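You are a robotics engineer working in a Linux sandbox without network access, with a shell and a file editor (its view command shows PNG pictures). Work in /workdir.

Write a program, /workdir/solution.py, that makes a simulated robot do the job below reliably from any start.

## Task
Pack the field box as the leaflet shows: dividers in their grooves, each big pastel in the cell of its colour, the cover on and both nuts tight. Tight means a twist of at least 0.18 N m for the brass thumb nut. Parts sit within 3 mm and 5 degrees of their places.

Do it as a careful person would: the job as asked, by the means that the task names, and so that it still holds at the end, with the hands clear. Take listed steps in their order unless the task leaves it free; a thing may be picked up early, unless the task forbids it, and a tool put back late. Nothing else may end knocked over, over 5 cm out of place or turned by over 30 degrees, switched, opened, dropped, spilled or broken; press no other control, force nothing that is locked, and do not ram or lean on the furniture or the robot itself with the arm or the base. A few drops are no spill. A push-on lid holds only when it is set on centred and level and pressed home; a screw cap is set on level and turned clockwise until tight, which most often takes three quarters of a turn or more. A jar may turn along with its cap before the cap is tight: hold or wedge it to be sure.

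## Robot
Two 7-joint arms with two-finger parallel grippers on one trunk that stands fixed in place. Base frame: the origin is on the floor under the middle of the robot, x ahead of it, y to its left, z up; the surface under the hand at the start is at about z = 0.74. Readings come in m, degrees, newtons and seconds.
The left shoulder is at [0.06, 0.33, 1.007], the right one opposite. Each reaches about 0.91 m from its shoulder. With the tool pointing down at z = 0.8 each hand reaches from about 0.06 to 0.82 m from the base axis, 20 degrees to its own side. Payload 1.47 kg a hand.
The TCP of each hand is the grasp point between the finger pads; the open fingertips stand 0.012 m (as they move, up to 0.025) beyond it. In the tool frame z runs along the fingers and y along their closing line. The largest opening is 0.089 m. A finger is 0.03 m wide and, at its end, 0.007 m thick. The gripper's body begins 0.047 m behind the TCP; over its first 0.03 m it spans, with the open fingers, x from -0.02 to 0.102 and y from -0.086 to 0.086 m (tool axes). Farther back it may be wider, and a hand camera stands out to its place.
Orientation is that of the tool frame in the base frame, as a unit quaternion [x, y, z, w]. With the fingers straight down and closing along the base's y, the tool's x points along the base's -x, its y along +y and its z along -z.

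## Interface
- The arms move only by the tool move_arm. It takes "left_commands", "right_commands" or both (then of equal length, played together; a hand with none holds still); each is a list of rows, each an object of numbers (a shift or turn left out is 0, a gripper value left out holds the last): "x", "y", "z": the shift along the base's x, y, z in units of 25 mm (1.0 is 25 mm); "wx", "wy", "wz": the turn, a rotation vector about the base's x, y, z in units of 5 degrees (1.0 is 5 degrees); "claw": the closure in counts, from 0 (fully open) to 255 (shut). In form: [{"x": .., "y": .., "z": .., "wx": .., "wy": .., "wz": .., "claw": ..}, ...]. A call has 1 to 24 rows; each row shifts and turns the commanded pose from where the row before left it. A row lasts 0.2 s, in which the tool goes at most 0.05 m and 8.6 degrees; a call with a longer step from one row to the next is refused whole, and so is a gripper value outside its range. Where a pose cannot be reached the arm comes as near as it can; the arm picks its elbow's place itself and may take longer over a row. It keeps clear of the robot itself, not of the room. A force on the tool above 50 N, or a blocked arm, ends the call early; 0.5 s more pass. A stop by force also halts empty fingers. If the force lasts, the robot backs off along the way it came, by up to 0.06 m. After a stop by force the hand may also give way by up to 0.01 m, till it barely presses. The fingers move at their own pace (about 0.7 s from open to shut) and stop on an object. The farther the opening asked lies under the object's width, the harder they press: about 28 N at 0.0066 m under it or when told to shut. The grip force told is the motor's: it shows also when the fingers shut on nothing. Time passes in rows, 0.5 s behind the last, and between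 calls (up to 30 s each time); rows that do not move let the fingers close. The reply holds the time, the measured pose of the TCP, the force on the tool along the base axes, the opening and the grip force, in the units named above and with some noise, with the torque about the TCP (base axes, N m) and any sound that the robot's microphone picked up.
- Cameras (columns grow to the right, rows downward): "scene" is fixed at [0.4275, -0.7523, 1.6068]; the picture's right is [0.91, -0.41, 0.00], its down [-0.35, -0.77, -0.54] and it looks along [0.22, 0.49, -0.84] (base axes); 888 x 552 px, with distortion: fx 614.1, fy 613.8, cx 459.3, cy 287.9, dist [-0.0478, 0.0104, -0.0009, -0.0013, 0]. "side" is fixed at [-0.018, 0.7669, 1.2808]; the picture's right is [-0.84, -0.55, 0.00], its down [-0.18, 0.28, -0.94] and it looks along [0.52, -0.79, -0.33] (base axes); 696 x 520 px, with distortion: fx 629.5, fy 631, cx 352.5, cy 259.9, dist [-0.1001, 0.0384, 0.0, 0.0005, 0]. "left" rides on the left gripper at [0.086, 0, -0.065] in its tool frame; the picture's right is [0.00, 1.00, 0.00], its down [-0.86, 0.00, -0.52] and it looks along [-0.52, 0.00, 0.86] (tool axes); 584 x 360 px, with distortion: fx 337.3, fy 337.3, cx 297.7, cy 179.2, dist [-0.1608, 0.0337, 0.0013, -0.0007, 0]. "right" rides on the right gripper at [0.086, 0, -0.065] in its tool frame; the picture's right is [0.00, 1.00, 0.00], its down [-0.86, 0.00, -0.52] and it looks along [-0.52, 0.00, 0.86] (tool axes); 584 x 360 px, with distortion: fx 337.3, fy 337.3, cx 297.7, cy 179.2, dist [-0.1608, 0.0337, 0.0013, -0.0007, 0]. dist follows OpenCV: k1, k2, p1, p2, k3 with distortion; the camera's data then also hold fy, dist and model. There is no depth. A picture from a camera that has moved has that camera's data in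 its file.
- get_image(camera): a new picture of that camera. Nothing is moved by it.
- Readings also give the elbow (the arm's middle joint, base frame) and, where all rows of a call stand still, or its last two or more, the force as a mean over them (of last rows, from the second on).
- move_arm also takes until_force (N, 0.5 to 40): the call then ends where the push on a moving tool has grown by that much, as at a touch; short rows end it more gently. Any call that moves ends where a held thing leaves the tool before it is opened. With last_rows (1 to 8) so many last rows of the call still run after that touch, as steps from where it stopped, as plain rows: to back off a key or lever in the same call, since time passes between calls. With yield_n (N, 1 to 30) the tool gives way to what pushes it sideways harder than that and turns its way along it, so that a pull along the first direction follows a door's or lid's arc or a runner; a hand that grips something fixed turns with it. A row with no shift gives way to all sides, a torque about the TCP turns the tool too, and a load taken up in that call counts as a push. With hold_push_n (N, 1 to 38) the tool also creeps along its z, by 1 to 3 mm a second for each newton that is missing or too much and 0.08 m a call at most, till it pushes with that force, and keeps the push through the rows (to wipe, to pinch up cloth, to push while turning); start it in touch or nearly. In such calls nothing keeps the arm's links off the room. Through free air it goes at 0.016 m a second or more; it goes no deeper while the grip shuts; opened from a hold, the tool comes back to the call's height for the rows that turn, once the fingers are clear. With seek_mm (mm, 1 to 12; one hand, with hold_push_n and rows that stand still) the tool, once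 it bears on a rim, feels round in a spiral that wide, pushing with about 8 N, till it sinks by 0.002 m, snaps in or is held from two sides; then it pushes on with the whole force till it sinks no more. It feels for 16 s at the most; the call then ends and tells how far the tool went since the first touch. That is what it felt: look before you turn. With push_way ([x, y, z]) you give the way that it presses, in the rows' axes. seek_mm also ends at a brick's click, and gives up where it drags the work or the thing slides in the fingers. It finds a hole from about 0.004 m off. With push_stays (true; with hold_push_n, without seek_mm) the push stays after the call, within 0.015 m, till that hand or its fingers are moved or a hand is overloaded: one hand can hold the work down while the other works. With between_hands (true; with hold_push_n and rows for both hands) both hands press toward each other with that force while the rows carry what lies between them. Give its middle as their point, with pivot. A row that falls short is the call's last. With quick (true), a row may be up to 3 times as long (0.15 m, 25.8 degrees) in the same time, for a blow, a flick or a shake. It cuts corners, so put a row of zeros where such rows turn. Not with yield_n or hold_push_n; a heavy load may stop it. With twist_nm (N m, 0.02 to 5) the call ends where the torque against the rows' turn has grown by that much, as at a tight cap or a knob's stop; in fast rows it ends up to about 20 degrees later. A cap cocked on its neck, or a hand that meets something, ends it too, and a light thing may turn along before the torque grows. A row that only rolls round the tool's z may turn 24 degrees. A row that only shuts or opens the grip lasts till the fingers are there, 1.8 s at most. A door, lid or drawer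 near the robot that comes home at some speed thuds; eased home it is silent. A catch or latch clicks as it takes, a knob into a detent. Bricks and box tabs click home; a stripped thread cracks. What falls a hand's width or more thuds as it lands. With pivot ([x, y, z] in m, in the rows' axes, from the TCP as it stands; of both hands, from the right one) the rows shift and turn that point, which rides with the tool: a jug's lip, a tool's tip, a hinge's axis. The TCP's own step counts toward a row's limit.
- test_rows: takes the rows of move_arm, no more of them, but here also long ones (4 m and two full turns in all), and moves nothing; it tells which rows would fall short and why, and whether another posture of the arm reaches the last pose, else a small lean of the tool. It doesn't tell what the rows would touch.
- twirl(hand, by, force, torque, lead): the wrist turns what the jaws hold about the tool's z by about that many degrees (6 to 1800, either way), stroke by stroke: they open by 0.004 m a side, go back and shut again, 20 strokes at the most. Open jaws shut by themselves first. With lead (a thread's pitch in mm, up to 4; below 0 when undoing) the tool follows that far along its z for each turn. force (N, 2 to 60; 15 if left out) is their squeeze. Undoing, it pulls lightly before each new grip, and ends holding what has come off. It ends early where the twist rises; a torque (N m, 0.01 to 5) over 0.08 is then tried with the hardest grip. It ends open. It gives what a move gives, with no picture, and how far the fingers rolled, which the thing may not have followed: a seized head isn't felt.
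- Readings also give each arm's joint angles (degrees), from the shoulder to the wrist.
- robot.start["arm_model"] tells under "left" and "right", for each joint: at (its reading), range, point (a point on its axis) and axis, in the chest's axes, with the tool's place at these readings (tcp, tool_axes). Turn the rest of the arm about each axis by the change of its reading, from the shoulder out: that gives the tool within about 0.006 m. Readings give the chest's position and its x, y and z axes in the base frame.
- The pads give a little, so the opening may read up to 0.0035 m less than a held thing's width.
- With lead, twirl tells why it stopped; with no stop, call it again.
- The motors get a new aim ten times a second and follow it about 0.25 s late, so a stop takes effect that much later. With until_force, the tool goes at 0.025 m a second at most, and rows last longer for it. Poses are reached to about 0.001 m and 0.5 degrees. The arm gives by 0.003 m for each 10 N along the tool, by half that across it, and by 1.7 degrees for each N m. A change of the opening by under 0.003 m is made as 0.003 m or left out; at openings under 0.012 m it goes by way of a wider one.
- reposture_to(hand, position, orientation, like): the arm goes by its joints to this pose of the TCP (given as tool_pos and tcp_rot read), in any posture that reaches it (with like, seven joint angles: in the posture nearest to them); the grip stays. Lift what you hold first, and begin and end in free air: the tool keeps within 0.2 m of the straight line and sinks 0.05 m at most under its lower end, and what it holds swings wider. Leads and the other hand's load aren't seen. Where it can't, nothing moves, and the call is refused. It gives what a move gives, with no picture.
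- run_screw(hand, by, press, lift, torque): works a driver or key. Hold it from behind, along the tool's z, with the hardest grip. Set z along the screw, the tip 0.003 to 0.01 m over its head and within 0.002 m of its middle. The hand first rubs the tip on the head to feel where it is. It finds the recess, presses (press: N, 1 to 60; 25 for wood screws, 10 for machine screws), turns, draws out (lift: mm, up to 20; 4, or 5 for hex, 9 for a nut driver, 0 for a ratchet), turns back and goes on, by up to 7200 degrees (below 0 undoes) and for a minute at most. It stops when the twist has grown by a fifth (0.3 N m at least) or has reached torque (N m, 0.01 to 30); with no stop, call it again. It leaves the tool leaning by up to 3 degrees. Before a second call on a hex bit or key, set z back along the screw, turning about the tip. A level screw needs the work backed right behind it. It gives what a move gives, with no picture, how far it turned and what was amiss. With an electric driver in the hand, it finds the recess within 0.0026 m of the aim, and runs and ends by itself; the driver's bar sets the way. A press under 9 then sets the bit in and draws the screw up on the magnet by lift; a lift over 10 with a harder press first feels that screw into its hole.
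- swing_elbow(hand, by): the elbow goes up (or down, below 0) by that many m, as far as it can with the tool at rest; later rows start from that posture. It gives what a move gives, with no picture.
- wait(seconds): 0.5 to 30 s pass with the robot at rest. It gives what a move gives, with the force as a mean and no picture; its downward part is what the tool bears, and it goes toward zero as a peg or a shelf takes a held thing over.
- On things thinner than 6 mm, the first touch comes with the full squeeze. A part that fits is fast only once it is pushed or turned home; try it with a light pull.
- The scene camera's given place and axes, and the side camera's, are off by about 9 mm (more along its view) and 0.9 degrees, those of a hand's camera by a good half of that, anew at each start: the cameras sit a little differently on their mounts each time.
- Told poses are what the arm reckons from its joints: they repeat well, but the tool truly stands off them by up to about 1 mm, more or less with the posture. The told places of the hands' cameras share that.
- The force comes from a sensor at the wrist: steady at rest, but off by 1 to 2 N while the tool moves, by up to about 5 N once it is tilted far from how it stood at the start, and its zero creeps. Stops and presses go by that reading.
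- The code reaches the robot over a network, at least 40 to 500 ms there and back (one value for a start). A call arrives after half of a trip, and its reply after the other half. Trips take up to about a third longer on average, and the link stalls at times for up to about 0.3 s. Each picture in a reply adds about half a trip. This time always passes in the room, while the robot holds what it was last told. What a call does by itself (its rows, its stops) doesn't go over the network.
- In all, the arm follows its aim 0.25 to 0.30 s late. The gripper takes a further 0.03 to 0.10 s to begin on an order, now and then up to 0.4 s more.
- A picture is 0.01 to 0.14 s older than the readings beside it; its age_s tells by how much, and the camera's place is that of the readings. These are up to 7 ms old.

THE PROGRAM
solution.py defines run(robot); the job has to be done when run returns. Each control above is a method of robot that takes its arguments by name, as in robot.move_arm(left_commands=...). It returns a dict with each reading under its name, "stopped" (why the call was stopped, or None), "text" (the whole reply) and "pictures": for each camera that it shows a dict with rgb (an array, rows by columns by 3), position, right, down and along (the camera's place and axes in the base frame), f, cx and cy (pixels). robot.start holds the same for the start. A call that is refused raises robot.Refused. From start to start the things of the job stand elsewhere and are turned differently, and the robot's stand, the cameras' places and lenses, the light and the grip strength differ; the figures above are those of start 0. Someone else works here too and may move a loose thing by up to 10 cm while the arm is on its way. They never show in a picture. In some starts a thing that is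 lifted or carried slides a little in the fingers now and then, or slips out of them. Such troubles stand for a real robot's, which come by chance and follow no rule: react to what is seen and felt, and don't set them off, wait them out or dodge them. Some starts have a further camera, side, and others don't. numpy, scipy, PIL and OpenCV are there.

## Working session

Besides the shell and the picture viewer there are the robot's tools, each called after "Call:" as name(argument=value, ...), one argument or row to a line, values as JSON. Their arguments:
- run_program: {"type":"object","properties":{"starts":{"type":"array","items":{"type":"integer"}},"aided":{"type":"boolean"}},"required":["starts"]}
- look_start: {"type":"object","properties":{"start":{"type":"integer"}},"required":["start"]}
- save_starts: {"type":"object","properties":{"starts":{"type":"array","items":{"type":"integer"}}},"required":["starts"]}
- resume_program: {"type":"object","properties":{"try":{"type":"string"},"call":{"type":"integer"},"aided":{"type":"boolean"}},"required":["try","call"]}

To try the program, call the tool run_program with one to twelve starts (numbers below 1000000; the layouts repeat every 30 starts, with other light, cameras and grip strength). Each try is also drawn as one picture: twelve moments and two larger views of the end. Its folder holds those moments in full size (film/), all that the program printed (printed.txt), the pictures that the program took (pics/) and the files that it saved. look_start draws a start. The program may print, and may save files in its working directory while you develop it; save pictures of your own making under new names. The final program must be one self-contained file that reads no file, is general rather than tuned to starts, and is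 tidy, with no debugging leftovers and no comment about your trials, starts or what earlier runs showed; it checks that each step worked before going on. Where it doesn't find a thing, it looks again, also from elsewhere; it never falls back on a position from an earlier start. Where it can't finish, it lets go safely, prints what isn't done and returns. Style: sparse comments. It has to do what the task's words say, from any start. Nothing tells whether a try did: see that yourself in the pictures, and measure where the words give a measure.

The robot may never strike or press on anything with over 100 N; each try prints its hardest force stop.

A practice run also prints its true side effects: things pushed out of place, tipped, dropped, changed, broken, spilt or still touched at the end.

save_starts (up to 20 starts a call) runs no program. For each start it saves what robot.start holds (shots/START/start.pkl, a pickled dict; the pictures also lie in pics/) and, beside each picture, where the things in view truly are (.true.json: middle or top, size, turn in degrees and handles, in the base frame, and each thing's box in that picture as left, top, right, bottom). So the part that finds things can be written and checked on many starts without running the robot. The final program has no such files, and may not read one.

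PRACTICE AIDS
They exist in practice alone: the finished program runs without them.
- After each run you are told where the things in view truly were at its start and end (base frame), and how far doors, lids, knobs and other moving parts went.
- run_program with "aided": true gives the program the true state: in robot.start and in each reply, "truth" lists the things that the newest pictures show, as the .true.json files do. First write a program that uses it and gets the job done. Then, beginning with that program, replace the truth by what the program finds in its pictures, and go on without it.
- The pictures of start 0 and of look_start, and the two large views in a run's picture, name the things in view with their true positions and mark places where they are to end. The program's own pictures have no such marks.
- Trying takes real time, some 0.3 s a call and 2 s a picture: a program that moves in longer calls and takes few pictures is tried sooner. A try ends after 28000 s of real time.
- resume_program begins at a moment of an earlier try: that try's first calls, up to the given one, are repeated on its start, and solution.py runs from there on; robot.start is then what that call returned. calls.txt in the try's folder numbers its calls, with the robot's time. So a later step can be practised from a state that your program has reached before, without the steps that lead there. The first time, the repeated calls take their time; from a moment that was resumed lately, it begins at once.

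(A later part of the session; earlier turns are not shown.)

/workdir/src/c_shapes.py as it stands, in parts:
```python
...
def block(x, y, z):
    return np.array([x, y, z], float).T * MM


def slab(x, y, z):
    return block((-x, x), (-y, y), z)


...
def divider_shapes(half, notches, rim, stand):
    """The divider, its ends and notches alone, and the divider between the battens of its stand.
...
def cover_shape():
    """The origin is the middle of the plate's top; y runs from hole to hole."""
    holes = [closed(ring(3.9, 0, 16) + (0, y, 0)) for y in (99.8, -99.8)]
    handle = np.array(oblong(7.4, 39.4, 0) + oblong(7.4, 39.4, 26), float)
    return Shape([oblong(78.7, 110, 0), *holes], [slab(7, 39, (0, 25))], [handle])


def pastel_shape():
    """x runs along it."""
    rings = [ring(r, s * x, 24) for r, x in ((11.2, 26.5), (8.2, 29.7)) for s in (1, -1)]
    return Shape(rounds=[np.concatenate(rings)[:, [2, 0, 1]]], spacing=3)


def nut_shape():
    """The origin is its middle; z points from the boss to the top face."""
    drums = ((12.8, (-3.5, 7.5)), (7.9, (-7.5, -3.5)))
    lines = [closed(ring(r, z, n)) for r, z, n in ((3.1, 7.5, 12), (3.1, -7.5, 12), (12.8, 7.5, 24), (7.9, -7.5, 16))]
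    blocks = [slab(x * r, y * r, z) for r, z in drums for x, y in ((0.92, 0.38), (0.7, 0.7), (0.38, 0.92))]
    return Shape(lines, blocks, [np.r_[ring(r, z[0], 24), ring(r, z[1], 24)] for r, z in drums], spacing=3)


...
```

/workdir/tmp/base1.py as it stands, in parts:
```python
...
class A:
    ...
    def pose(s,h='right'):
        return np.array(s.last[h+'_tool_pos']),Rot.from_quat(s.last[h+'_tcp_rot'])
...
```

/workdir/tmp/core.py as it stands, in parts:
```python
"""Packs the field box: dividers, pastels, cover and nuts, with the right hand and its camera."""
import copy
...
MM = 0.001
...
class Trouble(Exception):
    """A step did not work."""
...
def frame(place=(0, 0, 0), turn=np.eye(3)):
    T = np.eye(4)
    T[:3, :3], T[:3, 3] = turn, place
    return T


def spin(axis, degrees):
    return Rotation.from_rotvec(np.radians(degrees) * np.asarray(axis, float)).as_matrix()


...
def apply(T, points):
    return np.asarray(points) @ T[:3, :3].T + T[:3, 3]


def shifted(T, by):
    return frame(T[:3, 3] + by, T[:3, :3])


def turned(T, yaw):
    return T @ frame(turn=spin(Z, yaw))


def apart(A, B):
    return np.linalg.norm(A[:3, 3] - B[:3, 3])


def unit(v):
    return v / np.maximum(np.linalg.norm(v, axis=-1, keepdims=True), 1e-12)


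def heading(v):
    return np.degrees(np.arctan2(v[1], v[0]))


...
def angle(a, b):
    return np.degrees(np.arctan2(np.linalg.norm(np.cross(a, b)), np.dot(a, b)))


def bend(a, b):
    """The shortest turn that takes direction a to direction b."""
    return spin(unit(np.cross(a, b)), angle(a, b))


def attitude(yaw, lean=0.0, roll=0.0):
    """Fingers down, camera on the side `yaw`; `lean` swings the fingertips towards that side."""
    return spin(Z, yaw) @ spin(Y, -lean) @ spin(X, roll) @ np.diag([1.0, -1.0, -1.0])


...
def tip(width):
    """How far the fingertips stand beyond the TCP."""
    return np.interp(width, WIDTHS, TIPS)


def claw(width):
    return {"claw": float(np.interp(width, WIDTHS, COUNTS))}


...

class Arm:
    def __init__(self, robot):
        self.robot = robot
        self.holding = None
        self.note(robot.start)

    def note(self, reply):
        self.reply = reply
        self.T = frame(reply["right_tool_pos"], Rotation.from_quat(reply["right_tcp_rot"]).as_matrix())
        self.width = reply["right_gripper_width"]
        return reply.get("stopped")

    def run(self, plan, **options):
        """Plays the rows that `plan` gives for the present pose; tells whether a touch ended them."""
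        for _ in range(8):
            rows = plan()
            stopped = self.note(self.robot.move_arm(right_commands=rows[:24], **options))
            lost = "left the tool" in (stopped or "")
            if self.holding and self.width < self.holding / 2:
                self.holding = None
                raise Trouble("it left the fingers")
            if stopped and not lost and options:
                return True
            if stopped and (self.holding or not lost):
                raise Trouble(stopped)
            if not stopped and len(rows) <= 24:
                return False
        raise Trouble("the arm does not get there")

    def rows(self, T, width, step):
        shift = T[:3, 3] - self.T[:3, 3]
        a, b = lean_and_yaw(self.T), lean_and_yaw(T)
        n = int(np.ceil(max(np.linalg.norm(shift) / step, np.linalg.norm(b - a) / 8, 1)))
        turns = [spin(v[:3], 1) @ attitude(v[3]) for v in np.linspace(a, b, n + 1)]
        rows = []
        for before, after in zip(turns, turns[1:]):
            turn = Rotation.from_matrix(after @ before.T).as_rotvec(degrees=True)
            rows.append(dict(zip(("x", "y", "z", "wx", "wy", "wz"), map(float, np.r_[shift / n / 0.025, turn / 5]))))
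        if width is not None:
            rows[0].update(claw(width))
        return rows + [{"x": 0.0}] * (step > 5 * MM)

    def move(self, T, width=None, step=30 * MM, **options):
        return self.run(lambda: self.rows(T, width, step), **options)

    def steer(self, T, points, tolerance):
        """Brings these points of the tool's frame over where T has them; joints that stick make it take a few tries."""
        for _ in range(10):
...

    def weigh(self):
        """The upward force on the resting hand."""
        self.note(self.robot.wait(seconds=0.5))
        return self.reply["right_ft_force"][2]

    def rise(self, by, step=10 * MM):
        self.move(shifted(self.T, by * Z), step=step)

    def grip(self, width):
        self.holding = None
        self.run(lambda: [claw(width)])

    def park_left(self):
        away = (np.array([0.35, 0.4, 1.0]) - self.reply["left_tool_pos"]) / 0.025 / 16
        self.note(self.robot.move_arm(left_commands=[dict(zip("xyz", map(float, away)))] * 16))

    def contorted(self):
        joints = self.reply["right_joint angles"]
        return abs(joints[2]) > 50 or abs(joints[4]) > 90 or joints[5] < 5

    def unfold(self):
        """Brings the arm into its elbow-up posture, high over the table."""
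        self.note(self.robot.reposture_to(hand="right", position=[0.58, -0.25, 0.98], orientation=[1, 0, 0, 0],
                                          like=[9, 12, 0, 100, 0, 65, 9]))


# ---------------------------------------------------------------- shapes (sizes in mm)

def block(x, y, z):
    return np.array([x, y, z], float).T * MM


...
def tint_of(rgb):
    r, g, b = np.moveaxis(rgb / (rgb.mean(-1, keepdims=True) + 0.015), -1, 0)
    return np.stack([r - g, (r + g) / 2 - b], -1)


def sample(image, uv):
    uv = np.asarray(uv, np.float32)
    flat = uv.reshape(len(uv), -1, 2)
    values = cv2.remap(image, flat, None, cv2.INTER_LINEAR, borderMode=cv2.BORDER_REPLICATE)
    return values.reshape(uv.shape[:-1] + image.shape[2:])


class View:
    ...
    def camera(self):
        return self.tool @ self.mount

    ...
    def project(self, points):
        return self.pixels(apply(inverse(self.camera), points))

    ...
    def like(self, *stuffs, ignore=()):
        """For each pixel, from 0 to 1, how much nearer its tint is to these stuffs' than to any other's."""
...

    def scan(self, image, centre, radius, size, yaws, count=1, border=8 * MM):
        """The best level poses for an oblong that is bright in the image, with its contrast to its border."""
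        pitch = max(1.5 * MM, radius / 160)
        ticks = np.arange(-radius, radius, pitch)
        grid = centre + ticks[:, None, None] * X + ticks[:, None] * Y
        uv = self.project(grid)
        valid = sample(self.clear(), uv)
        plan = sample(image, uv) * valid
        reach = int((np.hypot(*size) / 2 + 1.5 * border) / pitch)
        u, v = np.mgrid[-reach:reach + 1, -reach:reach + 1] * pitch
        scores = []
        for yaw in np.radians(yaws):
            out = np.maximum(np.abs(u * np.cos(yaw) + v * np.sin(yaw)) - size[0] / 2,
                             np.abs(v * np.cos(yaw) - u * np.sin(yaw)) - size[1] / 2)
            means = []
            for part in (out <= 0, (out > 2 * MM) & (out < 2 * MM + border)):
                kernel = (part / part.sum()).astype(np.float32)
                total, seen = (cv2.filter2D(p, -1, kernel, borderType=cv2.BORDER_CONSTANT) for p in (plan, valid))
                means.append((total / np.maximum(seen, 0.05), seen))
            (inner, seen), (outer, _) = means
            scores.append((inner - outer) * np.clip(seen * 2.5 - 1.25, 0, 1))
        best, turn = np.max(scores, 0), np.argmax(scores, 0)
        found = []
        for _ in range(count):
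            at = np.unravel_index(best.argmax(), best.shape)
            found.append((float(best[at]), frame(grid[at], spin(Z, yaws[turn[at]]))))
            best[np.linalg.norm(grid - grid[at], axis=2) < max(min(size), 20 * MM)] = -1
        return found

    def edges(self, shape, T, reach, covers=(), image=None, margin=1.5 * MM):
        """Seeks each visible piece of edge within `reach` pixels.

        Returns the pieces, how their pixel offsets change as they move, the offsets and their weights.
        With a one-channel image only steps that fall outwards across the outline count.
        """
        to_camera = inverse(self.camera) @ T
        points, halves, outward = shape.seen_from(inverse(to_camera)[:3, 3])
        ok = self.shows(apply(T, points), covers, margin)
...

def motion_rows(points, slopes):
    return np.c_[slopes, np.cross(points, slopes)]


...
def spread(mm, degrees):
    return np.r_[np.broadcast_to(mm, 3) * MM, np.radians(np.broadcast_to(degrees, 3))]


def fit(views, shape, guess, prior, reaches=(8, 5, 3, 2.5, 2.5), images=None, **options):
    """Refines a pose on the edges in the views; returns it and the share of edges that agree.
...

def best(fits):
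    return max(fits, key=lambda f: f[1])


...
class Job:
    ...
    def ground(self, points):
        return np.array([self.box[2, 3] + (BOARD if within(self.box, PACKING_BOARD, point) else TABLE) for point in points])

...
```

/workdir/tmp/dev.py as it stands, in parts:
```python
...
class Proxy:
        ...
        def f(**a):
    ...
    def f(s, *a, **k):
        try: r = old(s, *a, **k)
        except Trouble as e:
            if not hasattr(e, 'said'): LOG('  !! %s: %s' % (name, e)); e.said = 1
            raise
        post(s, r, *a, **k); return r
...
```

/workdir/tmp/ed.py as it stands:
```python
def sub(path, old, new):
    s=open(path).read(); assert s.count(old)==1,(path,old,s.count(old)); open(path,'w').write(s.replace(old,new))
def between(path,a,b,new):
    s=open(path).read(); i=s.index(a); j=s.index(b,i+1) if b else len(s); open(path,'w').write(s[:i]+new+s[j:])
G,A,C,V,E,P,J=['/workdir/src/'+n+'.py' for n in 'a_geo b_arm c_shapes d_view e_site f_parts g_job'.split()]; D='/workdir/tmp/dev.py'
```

```bash
cd /workdir && cp -r src tmp/src_v1 && cat > tmp/e1.py <<'EOF'
from ed import *
sub(G, 'with the right hand and its camera."""', 'guided by the right hand\'s camera."""')
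between(A, "class Arm:", "    def rows(", '''class Arm:
    def __init__(self, robot, side):
        self.robot, self.side, self.holding = robot, side, None
        self.note(robot.start)

    def read(self, name):
        return self.reply[f"{self.side}_{name}"]

    def note(self, reply):
        self.reply = reply
        self.T = frame(self.read("tool_pos"), Rotation.from_quat(self.read("tcp_rot")).as_matrix())
        self.width = self.read("gripper_width")

    def call(self, control, **arguments):
        """Tells why the call was stopped, if it was."""
        try:
            self.note(getattr(self.robot, control)(**arguments))
        except self.robot.Refused as refusal:
            raise Trouble(str(refusal)) from refusal
        if self.holding and self.width < self.holding / 2:
            self.holding = None
            raise Trouble("it slipped out of the fingers")
        return self.reply.get("stopped")

    def run(self, plan, **options):
        """Plays the rows that `plan` gives for the present pose; tells whether a touch ended them."""
        for _ in range(8):
            rows = plan()
            stopped = self.call("move_arm", **{f"{self.side}_commands": rows[:24]}, **options)
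            if "left the tool" in (stopped or ""):
                self.weigh()
            elif stopped and options:
                return True
            elif stopped:
                raise Trouble(stopped)
            elif len(rows) <= 24:
                return False
        raise Trouble("the arm does not get there")

''')
between(A, "    def weigh(", None, '''    def weigh(self):
        """The upward force on the resting hand."""
        self.call("wait", seconds=0.5)
        return self.read("ft_force")[2]

    def rise(self, by, step=10 * MM):
        self.move(shifted(self.T, by * Z), step=step)

    def grip(self, width):
        self.holding = None
        self.run(lambda: [claw(width)])

    def seize(self, width):
        """Shuts the fingers on something that wide."""
        opening = self.width
        self.grip(0)
        if not max(width - 4.5 * MM, width / 2) < self.width < width + 2.5 * MM:
            self.grip(opening)
            raise Trouble("the fingers did not close on it")
        self.holding = self.width

    def contorted(self):
        joints = self.read("joint angles")
        return abs(joints[2]) > 50 or abs(joints[4]) > 90 or joints[5] < 5

    def posture(self, T, joints):
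        stopped = self.call("reposture_to", hand=self.side, position=T[:3, 3].tolist(), like=list(map(float, joints)),
                            orientation=Rotation.from_matrix(T[:3, :3]).as_quat().tolist())
        if stopped:
            raise Trouble(stopped)
''')

# scan over several views
between(V, "    def scan(", "    def edges(", "")
sub(V, "def motion_rows(", '''def scan(views, images, centre, radius, size, yaws, count=1, border=8 * MM):
    """The best level poses near the centre for an oblong that is bright in the images, with its contrast to its border."""
    extent = np.hypot(*size) / 2 + 1.5 * border
    pitch = max(1.5 * MM, (radius + extent) / 170)
    ticks = np.arange(-radius - extent, radius + extent, pitch)
    grid = centre + ticks[:, None, None] * X + ticks[:, None] * Y
    plan = valid = 0
    for view, image in zip(views, images):
        uv = view.project(grid)
        clear = sample(view.clear(), uv)
        plan, valid = plan + sample(image, uv) * clear, valid + clear
    plan, valid = plan / np.maximum(valid, 1), np.minimum(valid, 1)
    reach = int(extent / pitch)
    u, v = np.mgrid[-reach:reach + 1, -reach:reach + 1] * pitch
    scores = []
    for yaw in np.radians(yaws):
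        out = np.maximum(np.abs(u * np.cos(yaw) + v * np.sin(yaw)) - size[0] / 2,
                         np.abs(v * np.cos(yaw) - u * np.sin(yaw)) - size[1] / 2)
        means = []
        for part in (out <= 0, (out > 2 * MM) & (out < 2 * MM + border)):
            kernel = (part / part.sum()).astype(np.float32)
            total, seen = (cv2.filter2D(p, -1, kernel, borderType=cv2.BORDER_CONSTANT) for p in (plan, valid))
            means.append((total / np.maximum(seen, 0.05), seen))
        (inner, seen), (outer, _) = means
        scores.append((inner - outer) * np.clip(seen * 2.5 - 1.25, 0, 1))
    top, turn = np.max(scores, 0), np.argmax(scores, 0)
    top[np.linalg.norm(grid - centre, axis=2) > radius] = -1
    found = []
    for _ in range(count):
        at = np.unravel_index(top.argmax(), top.shape)
        found.append((frame(grid[at], spin(Z, yaws[turn[at]])), float(top[at])))
        top[np.linalg.norm(grid - grid[at], axis=2) < max(min(size), 20 * MM)] = -1
    return found


def motion_rows(''')
sub(V, '''def best(fits):
    return max(fits, key=lambda f: f[1])
''', '''def ranked(fits):
    return sorted(fits, key=lambda f: -f[1])


def best(fits):
    return ranked(fits)[0]
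''')
EOF
cd tmp && python e1.py && cd .. && cat > src/f_parts.py <<'EOF'


# ---------------------------------------------------------------- the parts

# A way to hold a part: the tool's pose in its frame, whether it can go to its place like that,
# and how much farther the fingers may feel for what it lies on.
Hold = namedtuple("Hold", "cost tool width opening final further")


def hold(cost, tips, turn, width, opening, final=True, further=0):
    tool = frame(np.multiply(tips, MM) - turn[:, 2] * tip(width * MM), turn)
    return Hold(cost, tool, width * MM, opening * MM, final, further * MM)


def dip(lean):
    """How far, in mm, the corner of a leaning fingertip hangs below its middle."""
    return 15 * abs(np.sin(np.radians(lean)))


def upright(T, axis=0):
    """The same pose with the turn about one of its axes undone: x for a rod, z for a disc."""
    if axis == 0:
        y = unit(np.cross(Z, T[:3, 0]))
        return frame(T[:3, 3], np.c_[T[:3, 0], y, np.cross(T[:3, 0], y)])
    return frame(T[:3, 3], spin(Z, heading(T[:3, 2])) @ spin(Y, angle(T[:3, 2], Z)))


class Part:
    """`target` is its place in the box's frame. From above it shows as an oblong of `size`, `rise` over the board.

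    A part that has `strayed` was last seen there, and may now lie anywhere and anyhow.
    """
    yaws, flips, by_colour, least, lean = np.arange(0, 180, 10), (0, 180), False, 0.45, 12

    def __init__(self, name, target):
        self.name, self.target = name, target
        self.pose, self.strayed, self.done = None, None, False

    def solids(self):
        return [(self.pose, bounds) for bounds in self.bulk if self.pose is not None]

    def grasps(self):
        return [(turned(self.pose, flip), way) for flip in self.flips for way in self.holds]

    def masks(self, views):
        for view in views:
            if self.name not in view.masks:
                view.masks[self.name] = self.mask(view)
        return [view.masks[self.name] for view in views]

    def follow(self, views, T, prior, reaches, **options):
        images = [None] * len(views) + (self.masks(views) if self.by_colour else [])
        return fit((views * 2)[:len(images)], self.shape, T, prior, reaches, images, **options)

    def in_hand(self, view, T):
        return self.follow([view], T, self.play, (14, 9, 6, 4, 3, 2.5))

    def at(self, views, T, **options):
        """Measures it at its place."""
        return self.follow(views, T, self.room, (9, 6, 4, 3, 2.5), **options)

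    def levelling(self, T):
        return bend(T[:3, 0], unit(T[:3, 0] * (1, 1, 0)))


def rolled(T, roll):
    """A divider's pose turned about its middle line."""
    return T @ frame(-12.5 * MM * Z, spin(X, roll)) @ frame(12.5 * MM * Z)


class Divider(Part):
    """`rest` is where, in the box's frame, the hand can stand it on the box's top; `home` is its pose in its stand."""
    rise, yaws, least = 10 * MM, np.arange(0, 180, 4), 0.55
    room, slack = spread((3, 3, 4), (2, 3, 2)), spread((2, 1.5, 1.5), (4, 1, 2))
    holds = [hold(i + lean / 10 + (opening < 20), (shift, 0, -14), attitude(0, lean), 4, opening)
             for i, shift in enumerate((22, 28, 34)) for lean in (0, 4, 8) for opening in (20, 13)]
    holds += [hold(6 + abs(shift) / 30 + abs(roll) / 8 + lean / 20, (shift, 0, dip(lean) - 9), spin(X, roll) @ attitude(0, lean), 4, 20, False)
              for shift in range(-60, 61, 15) for roll in (0, 20, -20, 40, -40) for lean in (0, 12)]
    holds += [hold(4 + abs(shift - 12) / 40 + lean / 10 + abs(roll) / 10 + (opening < 40) / 2,
                   spin(X, side) @ (shift, 0, dip(lean)) - 12.5 * Z, spin(X, side + roll) @ attitude(0, lean), 25, opening, False, 3)
              for shift in range(-24, 61, 12) for side in (90, -90) for roll in (0, 15, -15, 30, -30)
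              for lean in (0, 8, 16) for opening in (40, 31)]

    def __init__(self, name, target, rest, half, notches, rim, stand):
        super().__init__(name, target)
        self.shape, self.marks, self.standing = divider_shapes(half, notches, rim, stand)
        self.size, self.bulk = ((half + stand) * MM, 20 * MM), [slab(half, 2, (-25, 0))]
        self.guides = block((-half, half), (0, 0), (-25, -25))
        self.stand, self.home, self.rest = slab(stand, 10.5, (-25, -17)), None, np.multiply(rest, MM)
        self.by_end = hold(0, (17 - half, 0, -12.5), attitude(180, -90), 4, 40)

    def mask(self, view):
        return view.like("wood", "dark wood", "brown")

    def slide(self, views, T, reach, **options):
        """Seeks its ends and notches along its length."""
        guesses = [T @ frame(x * MM * X) for x in sorted(range(-reach, reach + 1, 3), key=abs)]
        return best(fit(views, self.marks, guess, spread((3, 0.001, 0.001), 0.001), (5, 3, 2), **options) for guess in guesses)

    def measure(self, views, T, ground):
        T, _ = fit(views, self.standing, shifted(T, 15 * MM * Z), spread((0.01, 6, 0.5), (0.01, 0.01, 3)), (12, 8, 5, 3))
        T, ends = self.slide(views, T, 33, covers=[(T, [self.stand])])
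        T, edges = fit(views, self.standing, T, spread((0.01, 2, 1), (0.01, 0.01, 1)), (4, 3, 2.5))
        return self.slide(views, T, 0, covers=[(T, [self.stand])])[0], edges * min(1, 0.3 + ends)

    def tumbled(self, views, T, ground, **options):
        guesses = [rolled(T @ frame(turn=spin(Y, pitch)) @ frame(12.5 * MM * Z), roll) for roll in (90, 45, 0, -45) for pitch in (0, 12, -12)]
        rough = ranked(self.follow(views, guess, spread((0.01, 8, 8), (20, 10, 10)), (14, 9, 6, 4), **options) for guess in guesses)
        fits = []
        for (T, _), roll in itertools.product(rough[:2], (0, 180)):
            T, _ = self.slide(views, rolled(T, roll), 36, **options)
            T, edges = self.follow(views, T, spread(2, (10, 2, 2)), (4, 3, 2.5), **options)
            T, ends = self.slide(views, T, 0, **options)
            fits.append((T, np.sqrt(edges * ends)))
        return best(fits)

    def in_hand(self, view, T):
        T, _ = fit([view], self.shape, T, spread((0.01, 0.5, 0.01), (0.2, 0.01, 0.5)), (6, 4, 2.5))
        return self.slide([view], T, 12)


def pastel_holds():
    holds = []
    for lean, roll, depth, opening in itertools.product((18, 12, 6, 0, 26, -8, -16), (0, 8, -8, 16, -16, 24, -24), (2.5, 1), (34, 27)):
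        cost = abs(lean - 18) / 30 + abs(roll) / 10 + (2.5 - depth) * 0.4 + (opening < 34) * 0.7
        turn = spin(X, roll) @ attitude(0, lean)
        tips = spin(X, roll) @ (lean / 3, 0, dip(lean) / 2 - depth)
        holds += [hold(cost + abs(shift) / 12 + 4 * bool(roll), shift * X + tips, turn, 22.5, opening, not roll and abs(shift) < 10)
                  for shift in (0, 7, -7, 14, -14, 22, -22)]
        if abs(roll) < 10:
            turn = attitude(90, lean, roll)
            holds += [hold(cost + 8, shift * Y + depth * turn[:, 2], turn, 60, opening + 38, False) for shift in (0, 5, -5, 9, -9)]
    return holds


class Pastel(Part):
    shape, size, rise, bulk = pastel_shape(), (56 * MM, 20 * MM), 9.5 * MM, [slab(30, 11.2, (-10, 11))]
    play, room = spread((5, 0.5, 0.01), (0.01, 0.01, 1)), spread((4, 3, 0.5), (0.01, 0.01, 6))
    slack, by_colour, lean = spread((2.2, 2.2, 5), (999, 999, 3.8)), True, 31
    holds, pinch = pastel_holds(), hold(0, (13, 0, dip(28) + 2.5), attitude(0, 28), 20, 24.5)

    def __init__(self, colour, target):
        super().__init__(colour + " pastel", target)
        self.colour = colour

    def mask(self, view):
        return view.like(self.colour, ignore=["brass"])

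    def measure(self, views, T, ground, **options):
        T, _ = fit(views, self.shape, T, spread(10, (0.01, 15, 10)), (20, 14, 9, 6), self.masks(views), **options)
        T, _ = self.follow(views, upright(T), spread(5, (0.01, 15, 5)), (5, 4, 3), **options)
        ends = apply(T, (-27 * MM * X, 27 * MM * X))
        rest = ground(ends) + self.rise
        ends[:, 2] = np.where(ends[:, 2] < rest + 2 * MM, rest, ends[:, 2])
        T = upright(frame(ends.mean(0), bend(X, ends[1] - ends[0])))
        return self.follow(views, T, spread((3, 3, 0.01), (0.01, 0.01, 3)), (4, 3, 2.5), **options)

    def tumbled(self, views, T, ground, **options):
        return best(self.measure(views, T @ frame(turn=spin(Y, pitch)), ground, **options) for pitch in (0, 25, -25, 55, -55))

    def in_hand(self, view, T):
        """Its round ends show only a clear slide."""
        seen, agreement = super().in_hand(view, T)
        return seen if apart(seen, T) > 2.5 * MM else T, agreement

    def at(self, views, T, **options):
        return best(self.follow(views, T @ frame(y * MM * Y), self.room, (9, 6, 4, 3, 2.5), **options) for y in (0, -4, 4, -8, 8))


class Cover(Part):
    shape, size, rise = cover_shape(), (18 * MM, 80 * MM), 26 * MM
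    guides = block((0, 0), (-100, 100), (-6, -6))
    bulk, yaws = [slab(79, 110, (-6, 0)), slab(7.5, 40, (0, 26))], np.arange(0, 180, 6)
    play, room, slack = spread((3, 1, 1.5), (1, 3, 1)), spread(5, 3), spread((2.5, 2.5, 1.5), (0.8, 1.2, 2))
    holds = [hold(abs(lean - 22) / 10, (0, 0, 15) + 8 * attitude(0, lean)[:, 2], attitude(0, lean), 80, 89) for lean in range(4, 47, 6)]

    def mask(self, view):
        level = view.image.mean(2) + 1
        around = cv2.morphologyEx(level, cv2.MORPH_CLOSE, np.ones((61, 61)))
        return 1 - view.like("wood", "brass") * np.clip(level / around * 5 - 3.2, 0, 1)

    def measure(self, views, T, ground):
        guesses = [T @ frame((x * MM, y * MM, -20 * MM)) for x, y in ((0, 0), (6, 0), (-6, 0), (0, 6), (0, -6))]
        fits = [self.follow(views, guess, spread((10, 10, 1), (0.5, 0.5, 5)), (16, 10, 6, 4)) for guess in guesses]
        return self.follow(views, best(fits)[0], spread(3, 2), (4, 3, 2.5))

    def tumbled(self, views, T, ground, **options):
        guesses = [T @ frame(turn=spin(X, a) @ spin(Y, b)) @ frame((0, y * MM, -20 * MM))
                   for a in (0, 8, -8, 16, -16) for b in (0, 10, -10, 20, -20) for y in (-5, 5)]
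        fits = [self.follow(views, guess, spread(8, 6), (20, 14, 9, 6, 4)) for guess in guesses]
        return best(self.follow(views, T, spread(3, 2), (6, 4, 3, 2.5)) for T, _ in ranked(fits)[:4])


class Nut(Part):
    shape, size, rise, bulk = nut_shape(), (20 * MM, 20 * MM), 6 * MM, [slab(12.8, 12.8, (-7.5, 7.5))]
    yaws, flips, guides = [0], range(0, 360, 15), block((0,), (0,), (-7.5,))
    play, room, slack = spread((2, 0.5, 0.01), 0.01), spread(4, (4, 4, 0.01)), spread((2.5, 2.5, 1.5), (5, 5, 999))
    holds = [hold(abs(shift) / 3 + (4.5 - depth) + (opening < 38), (shift, 0, -depth), attitude(0), 25.5, opening, abs(shift) < 10)
             for shift in (0, 4, -4, 8, -8, 12, -12) for depth in (4.5, 3, 1.5) for opening in (38, 31)]
    righting = [hold(max(lean - 55, -30 - lean, 0) / 5 + abs(lean) / 50 + abs(shift) / 4 + (6 - depth) / 2 + (opening < 38),
                     2 * Z + attitude(0, lean) @ (shift, 0, depth), attitude(0, lean), 25.5, opening, False)
                for lean in range(-175, 180, 7) for shift in (0, 4, -4, 8, -8) for depth in (6, 3) for opening in (38, 31)]
    turning = hold(0, (0, 0, -3), attitude(0), 25.5, 34)

    def grasps(self):
        if angle(self.pose[:3, 2], Z) < 1:
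            return super().grasps()
        return [(turned(self.pose, flip), way) for flip in (0, 180) for way in self.righting]

    def mask(self, view):
        white = view.rgb / view.light[0]
        glare = np.clip((view.rgb[..., :2].min(2) - 215) / 20, 0, 1) * np.clip((tint_of(white)[..., 1] - 0.04) / 0.08, 0, 1)
        return np.maximum(view.like("brass", ignore=["yellow"]), glare).astype(np.float32)

    def measure(self, views, T, ground, **options):
        masks = self.masks(views)
        turns = [np.eye(3), spin(X, 180)] + [spin(Z, a) @ spin(Y, t) for t in (35, 85, 135) for a in range(0, 360, 45)]
        fits = []
        for turn in turns:
            rough, _ = fit(views, self.shape, frame(T[:3, 3], turn), spread(8, (25, 25, 0.01)), (16, 10, 6), masks, **options)
            fits.append(self.follow(views, rough, spread(3, (15, 15, 0.01)), (4, 3, 2.5), **options))
        T, agreement = best(self.follow(views, T, spread(3, (15, 15, 0.01)), (5, 3, 2.5), **options) for T, _ in ranked(fits)[:4])
        if angle(T[:3, 2], Z) < 10:
            return self.follow(views, frame(T[:3, 3]), spread(2, 0.0001), (4, 3, 2.5), **options)
        return upright(T, 2), agreement

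    tumbled = measure

    def levelling(self, T):
        return bend(T[:3, 2], Z)
EOF
```

```text
(no output)
```

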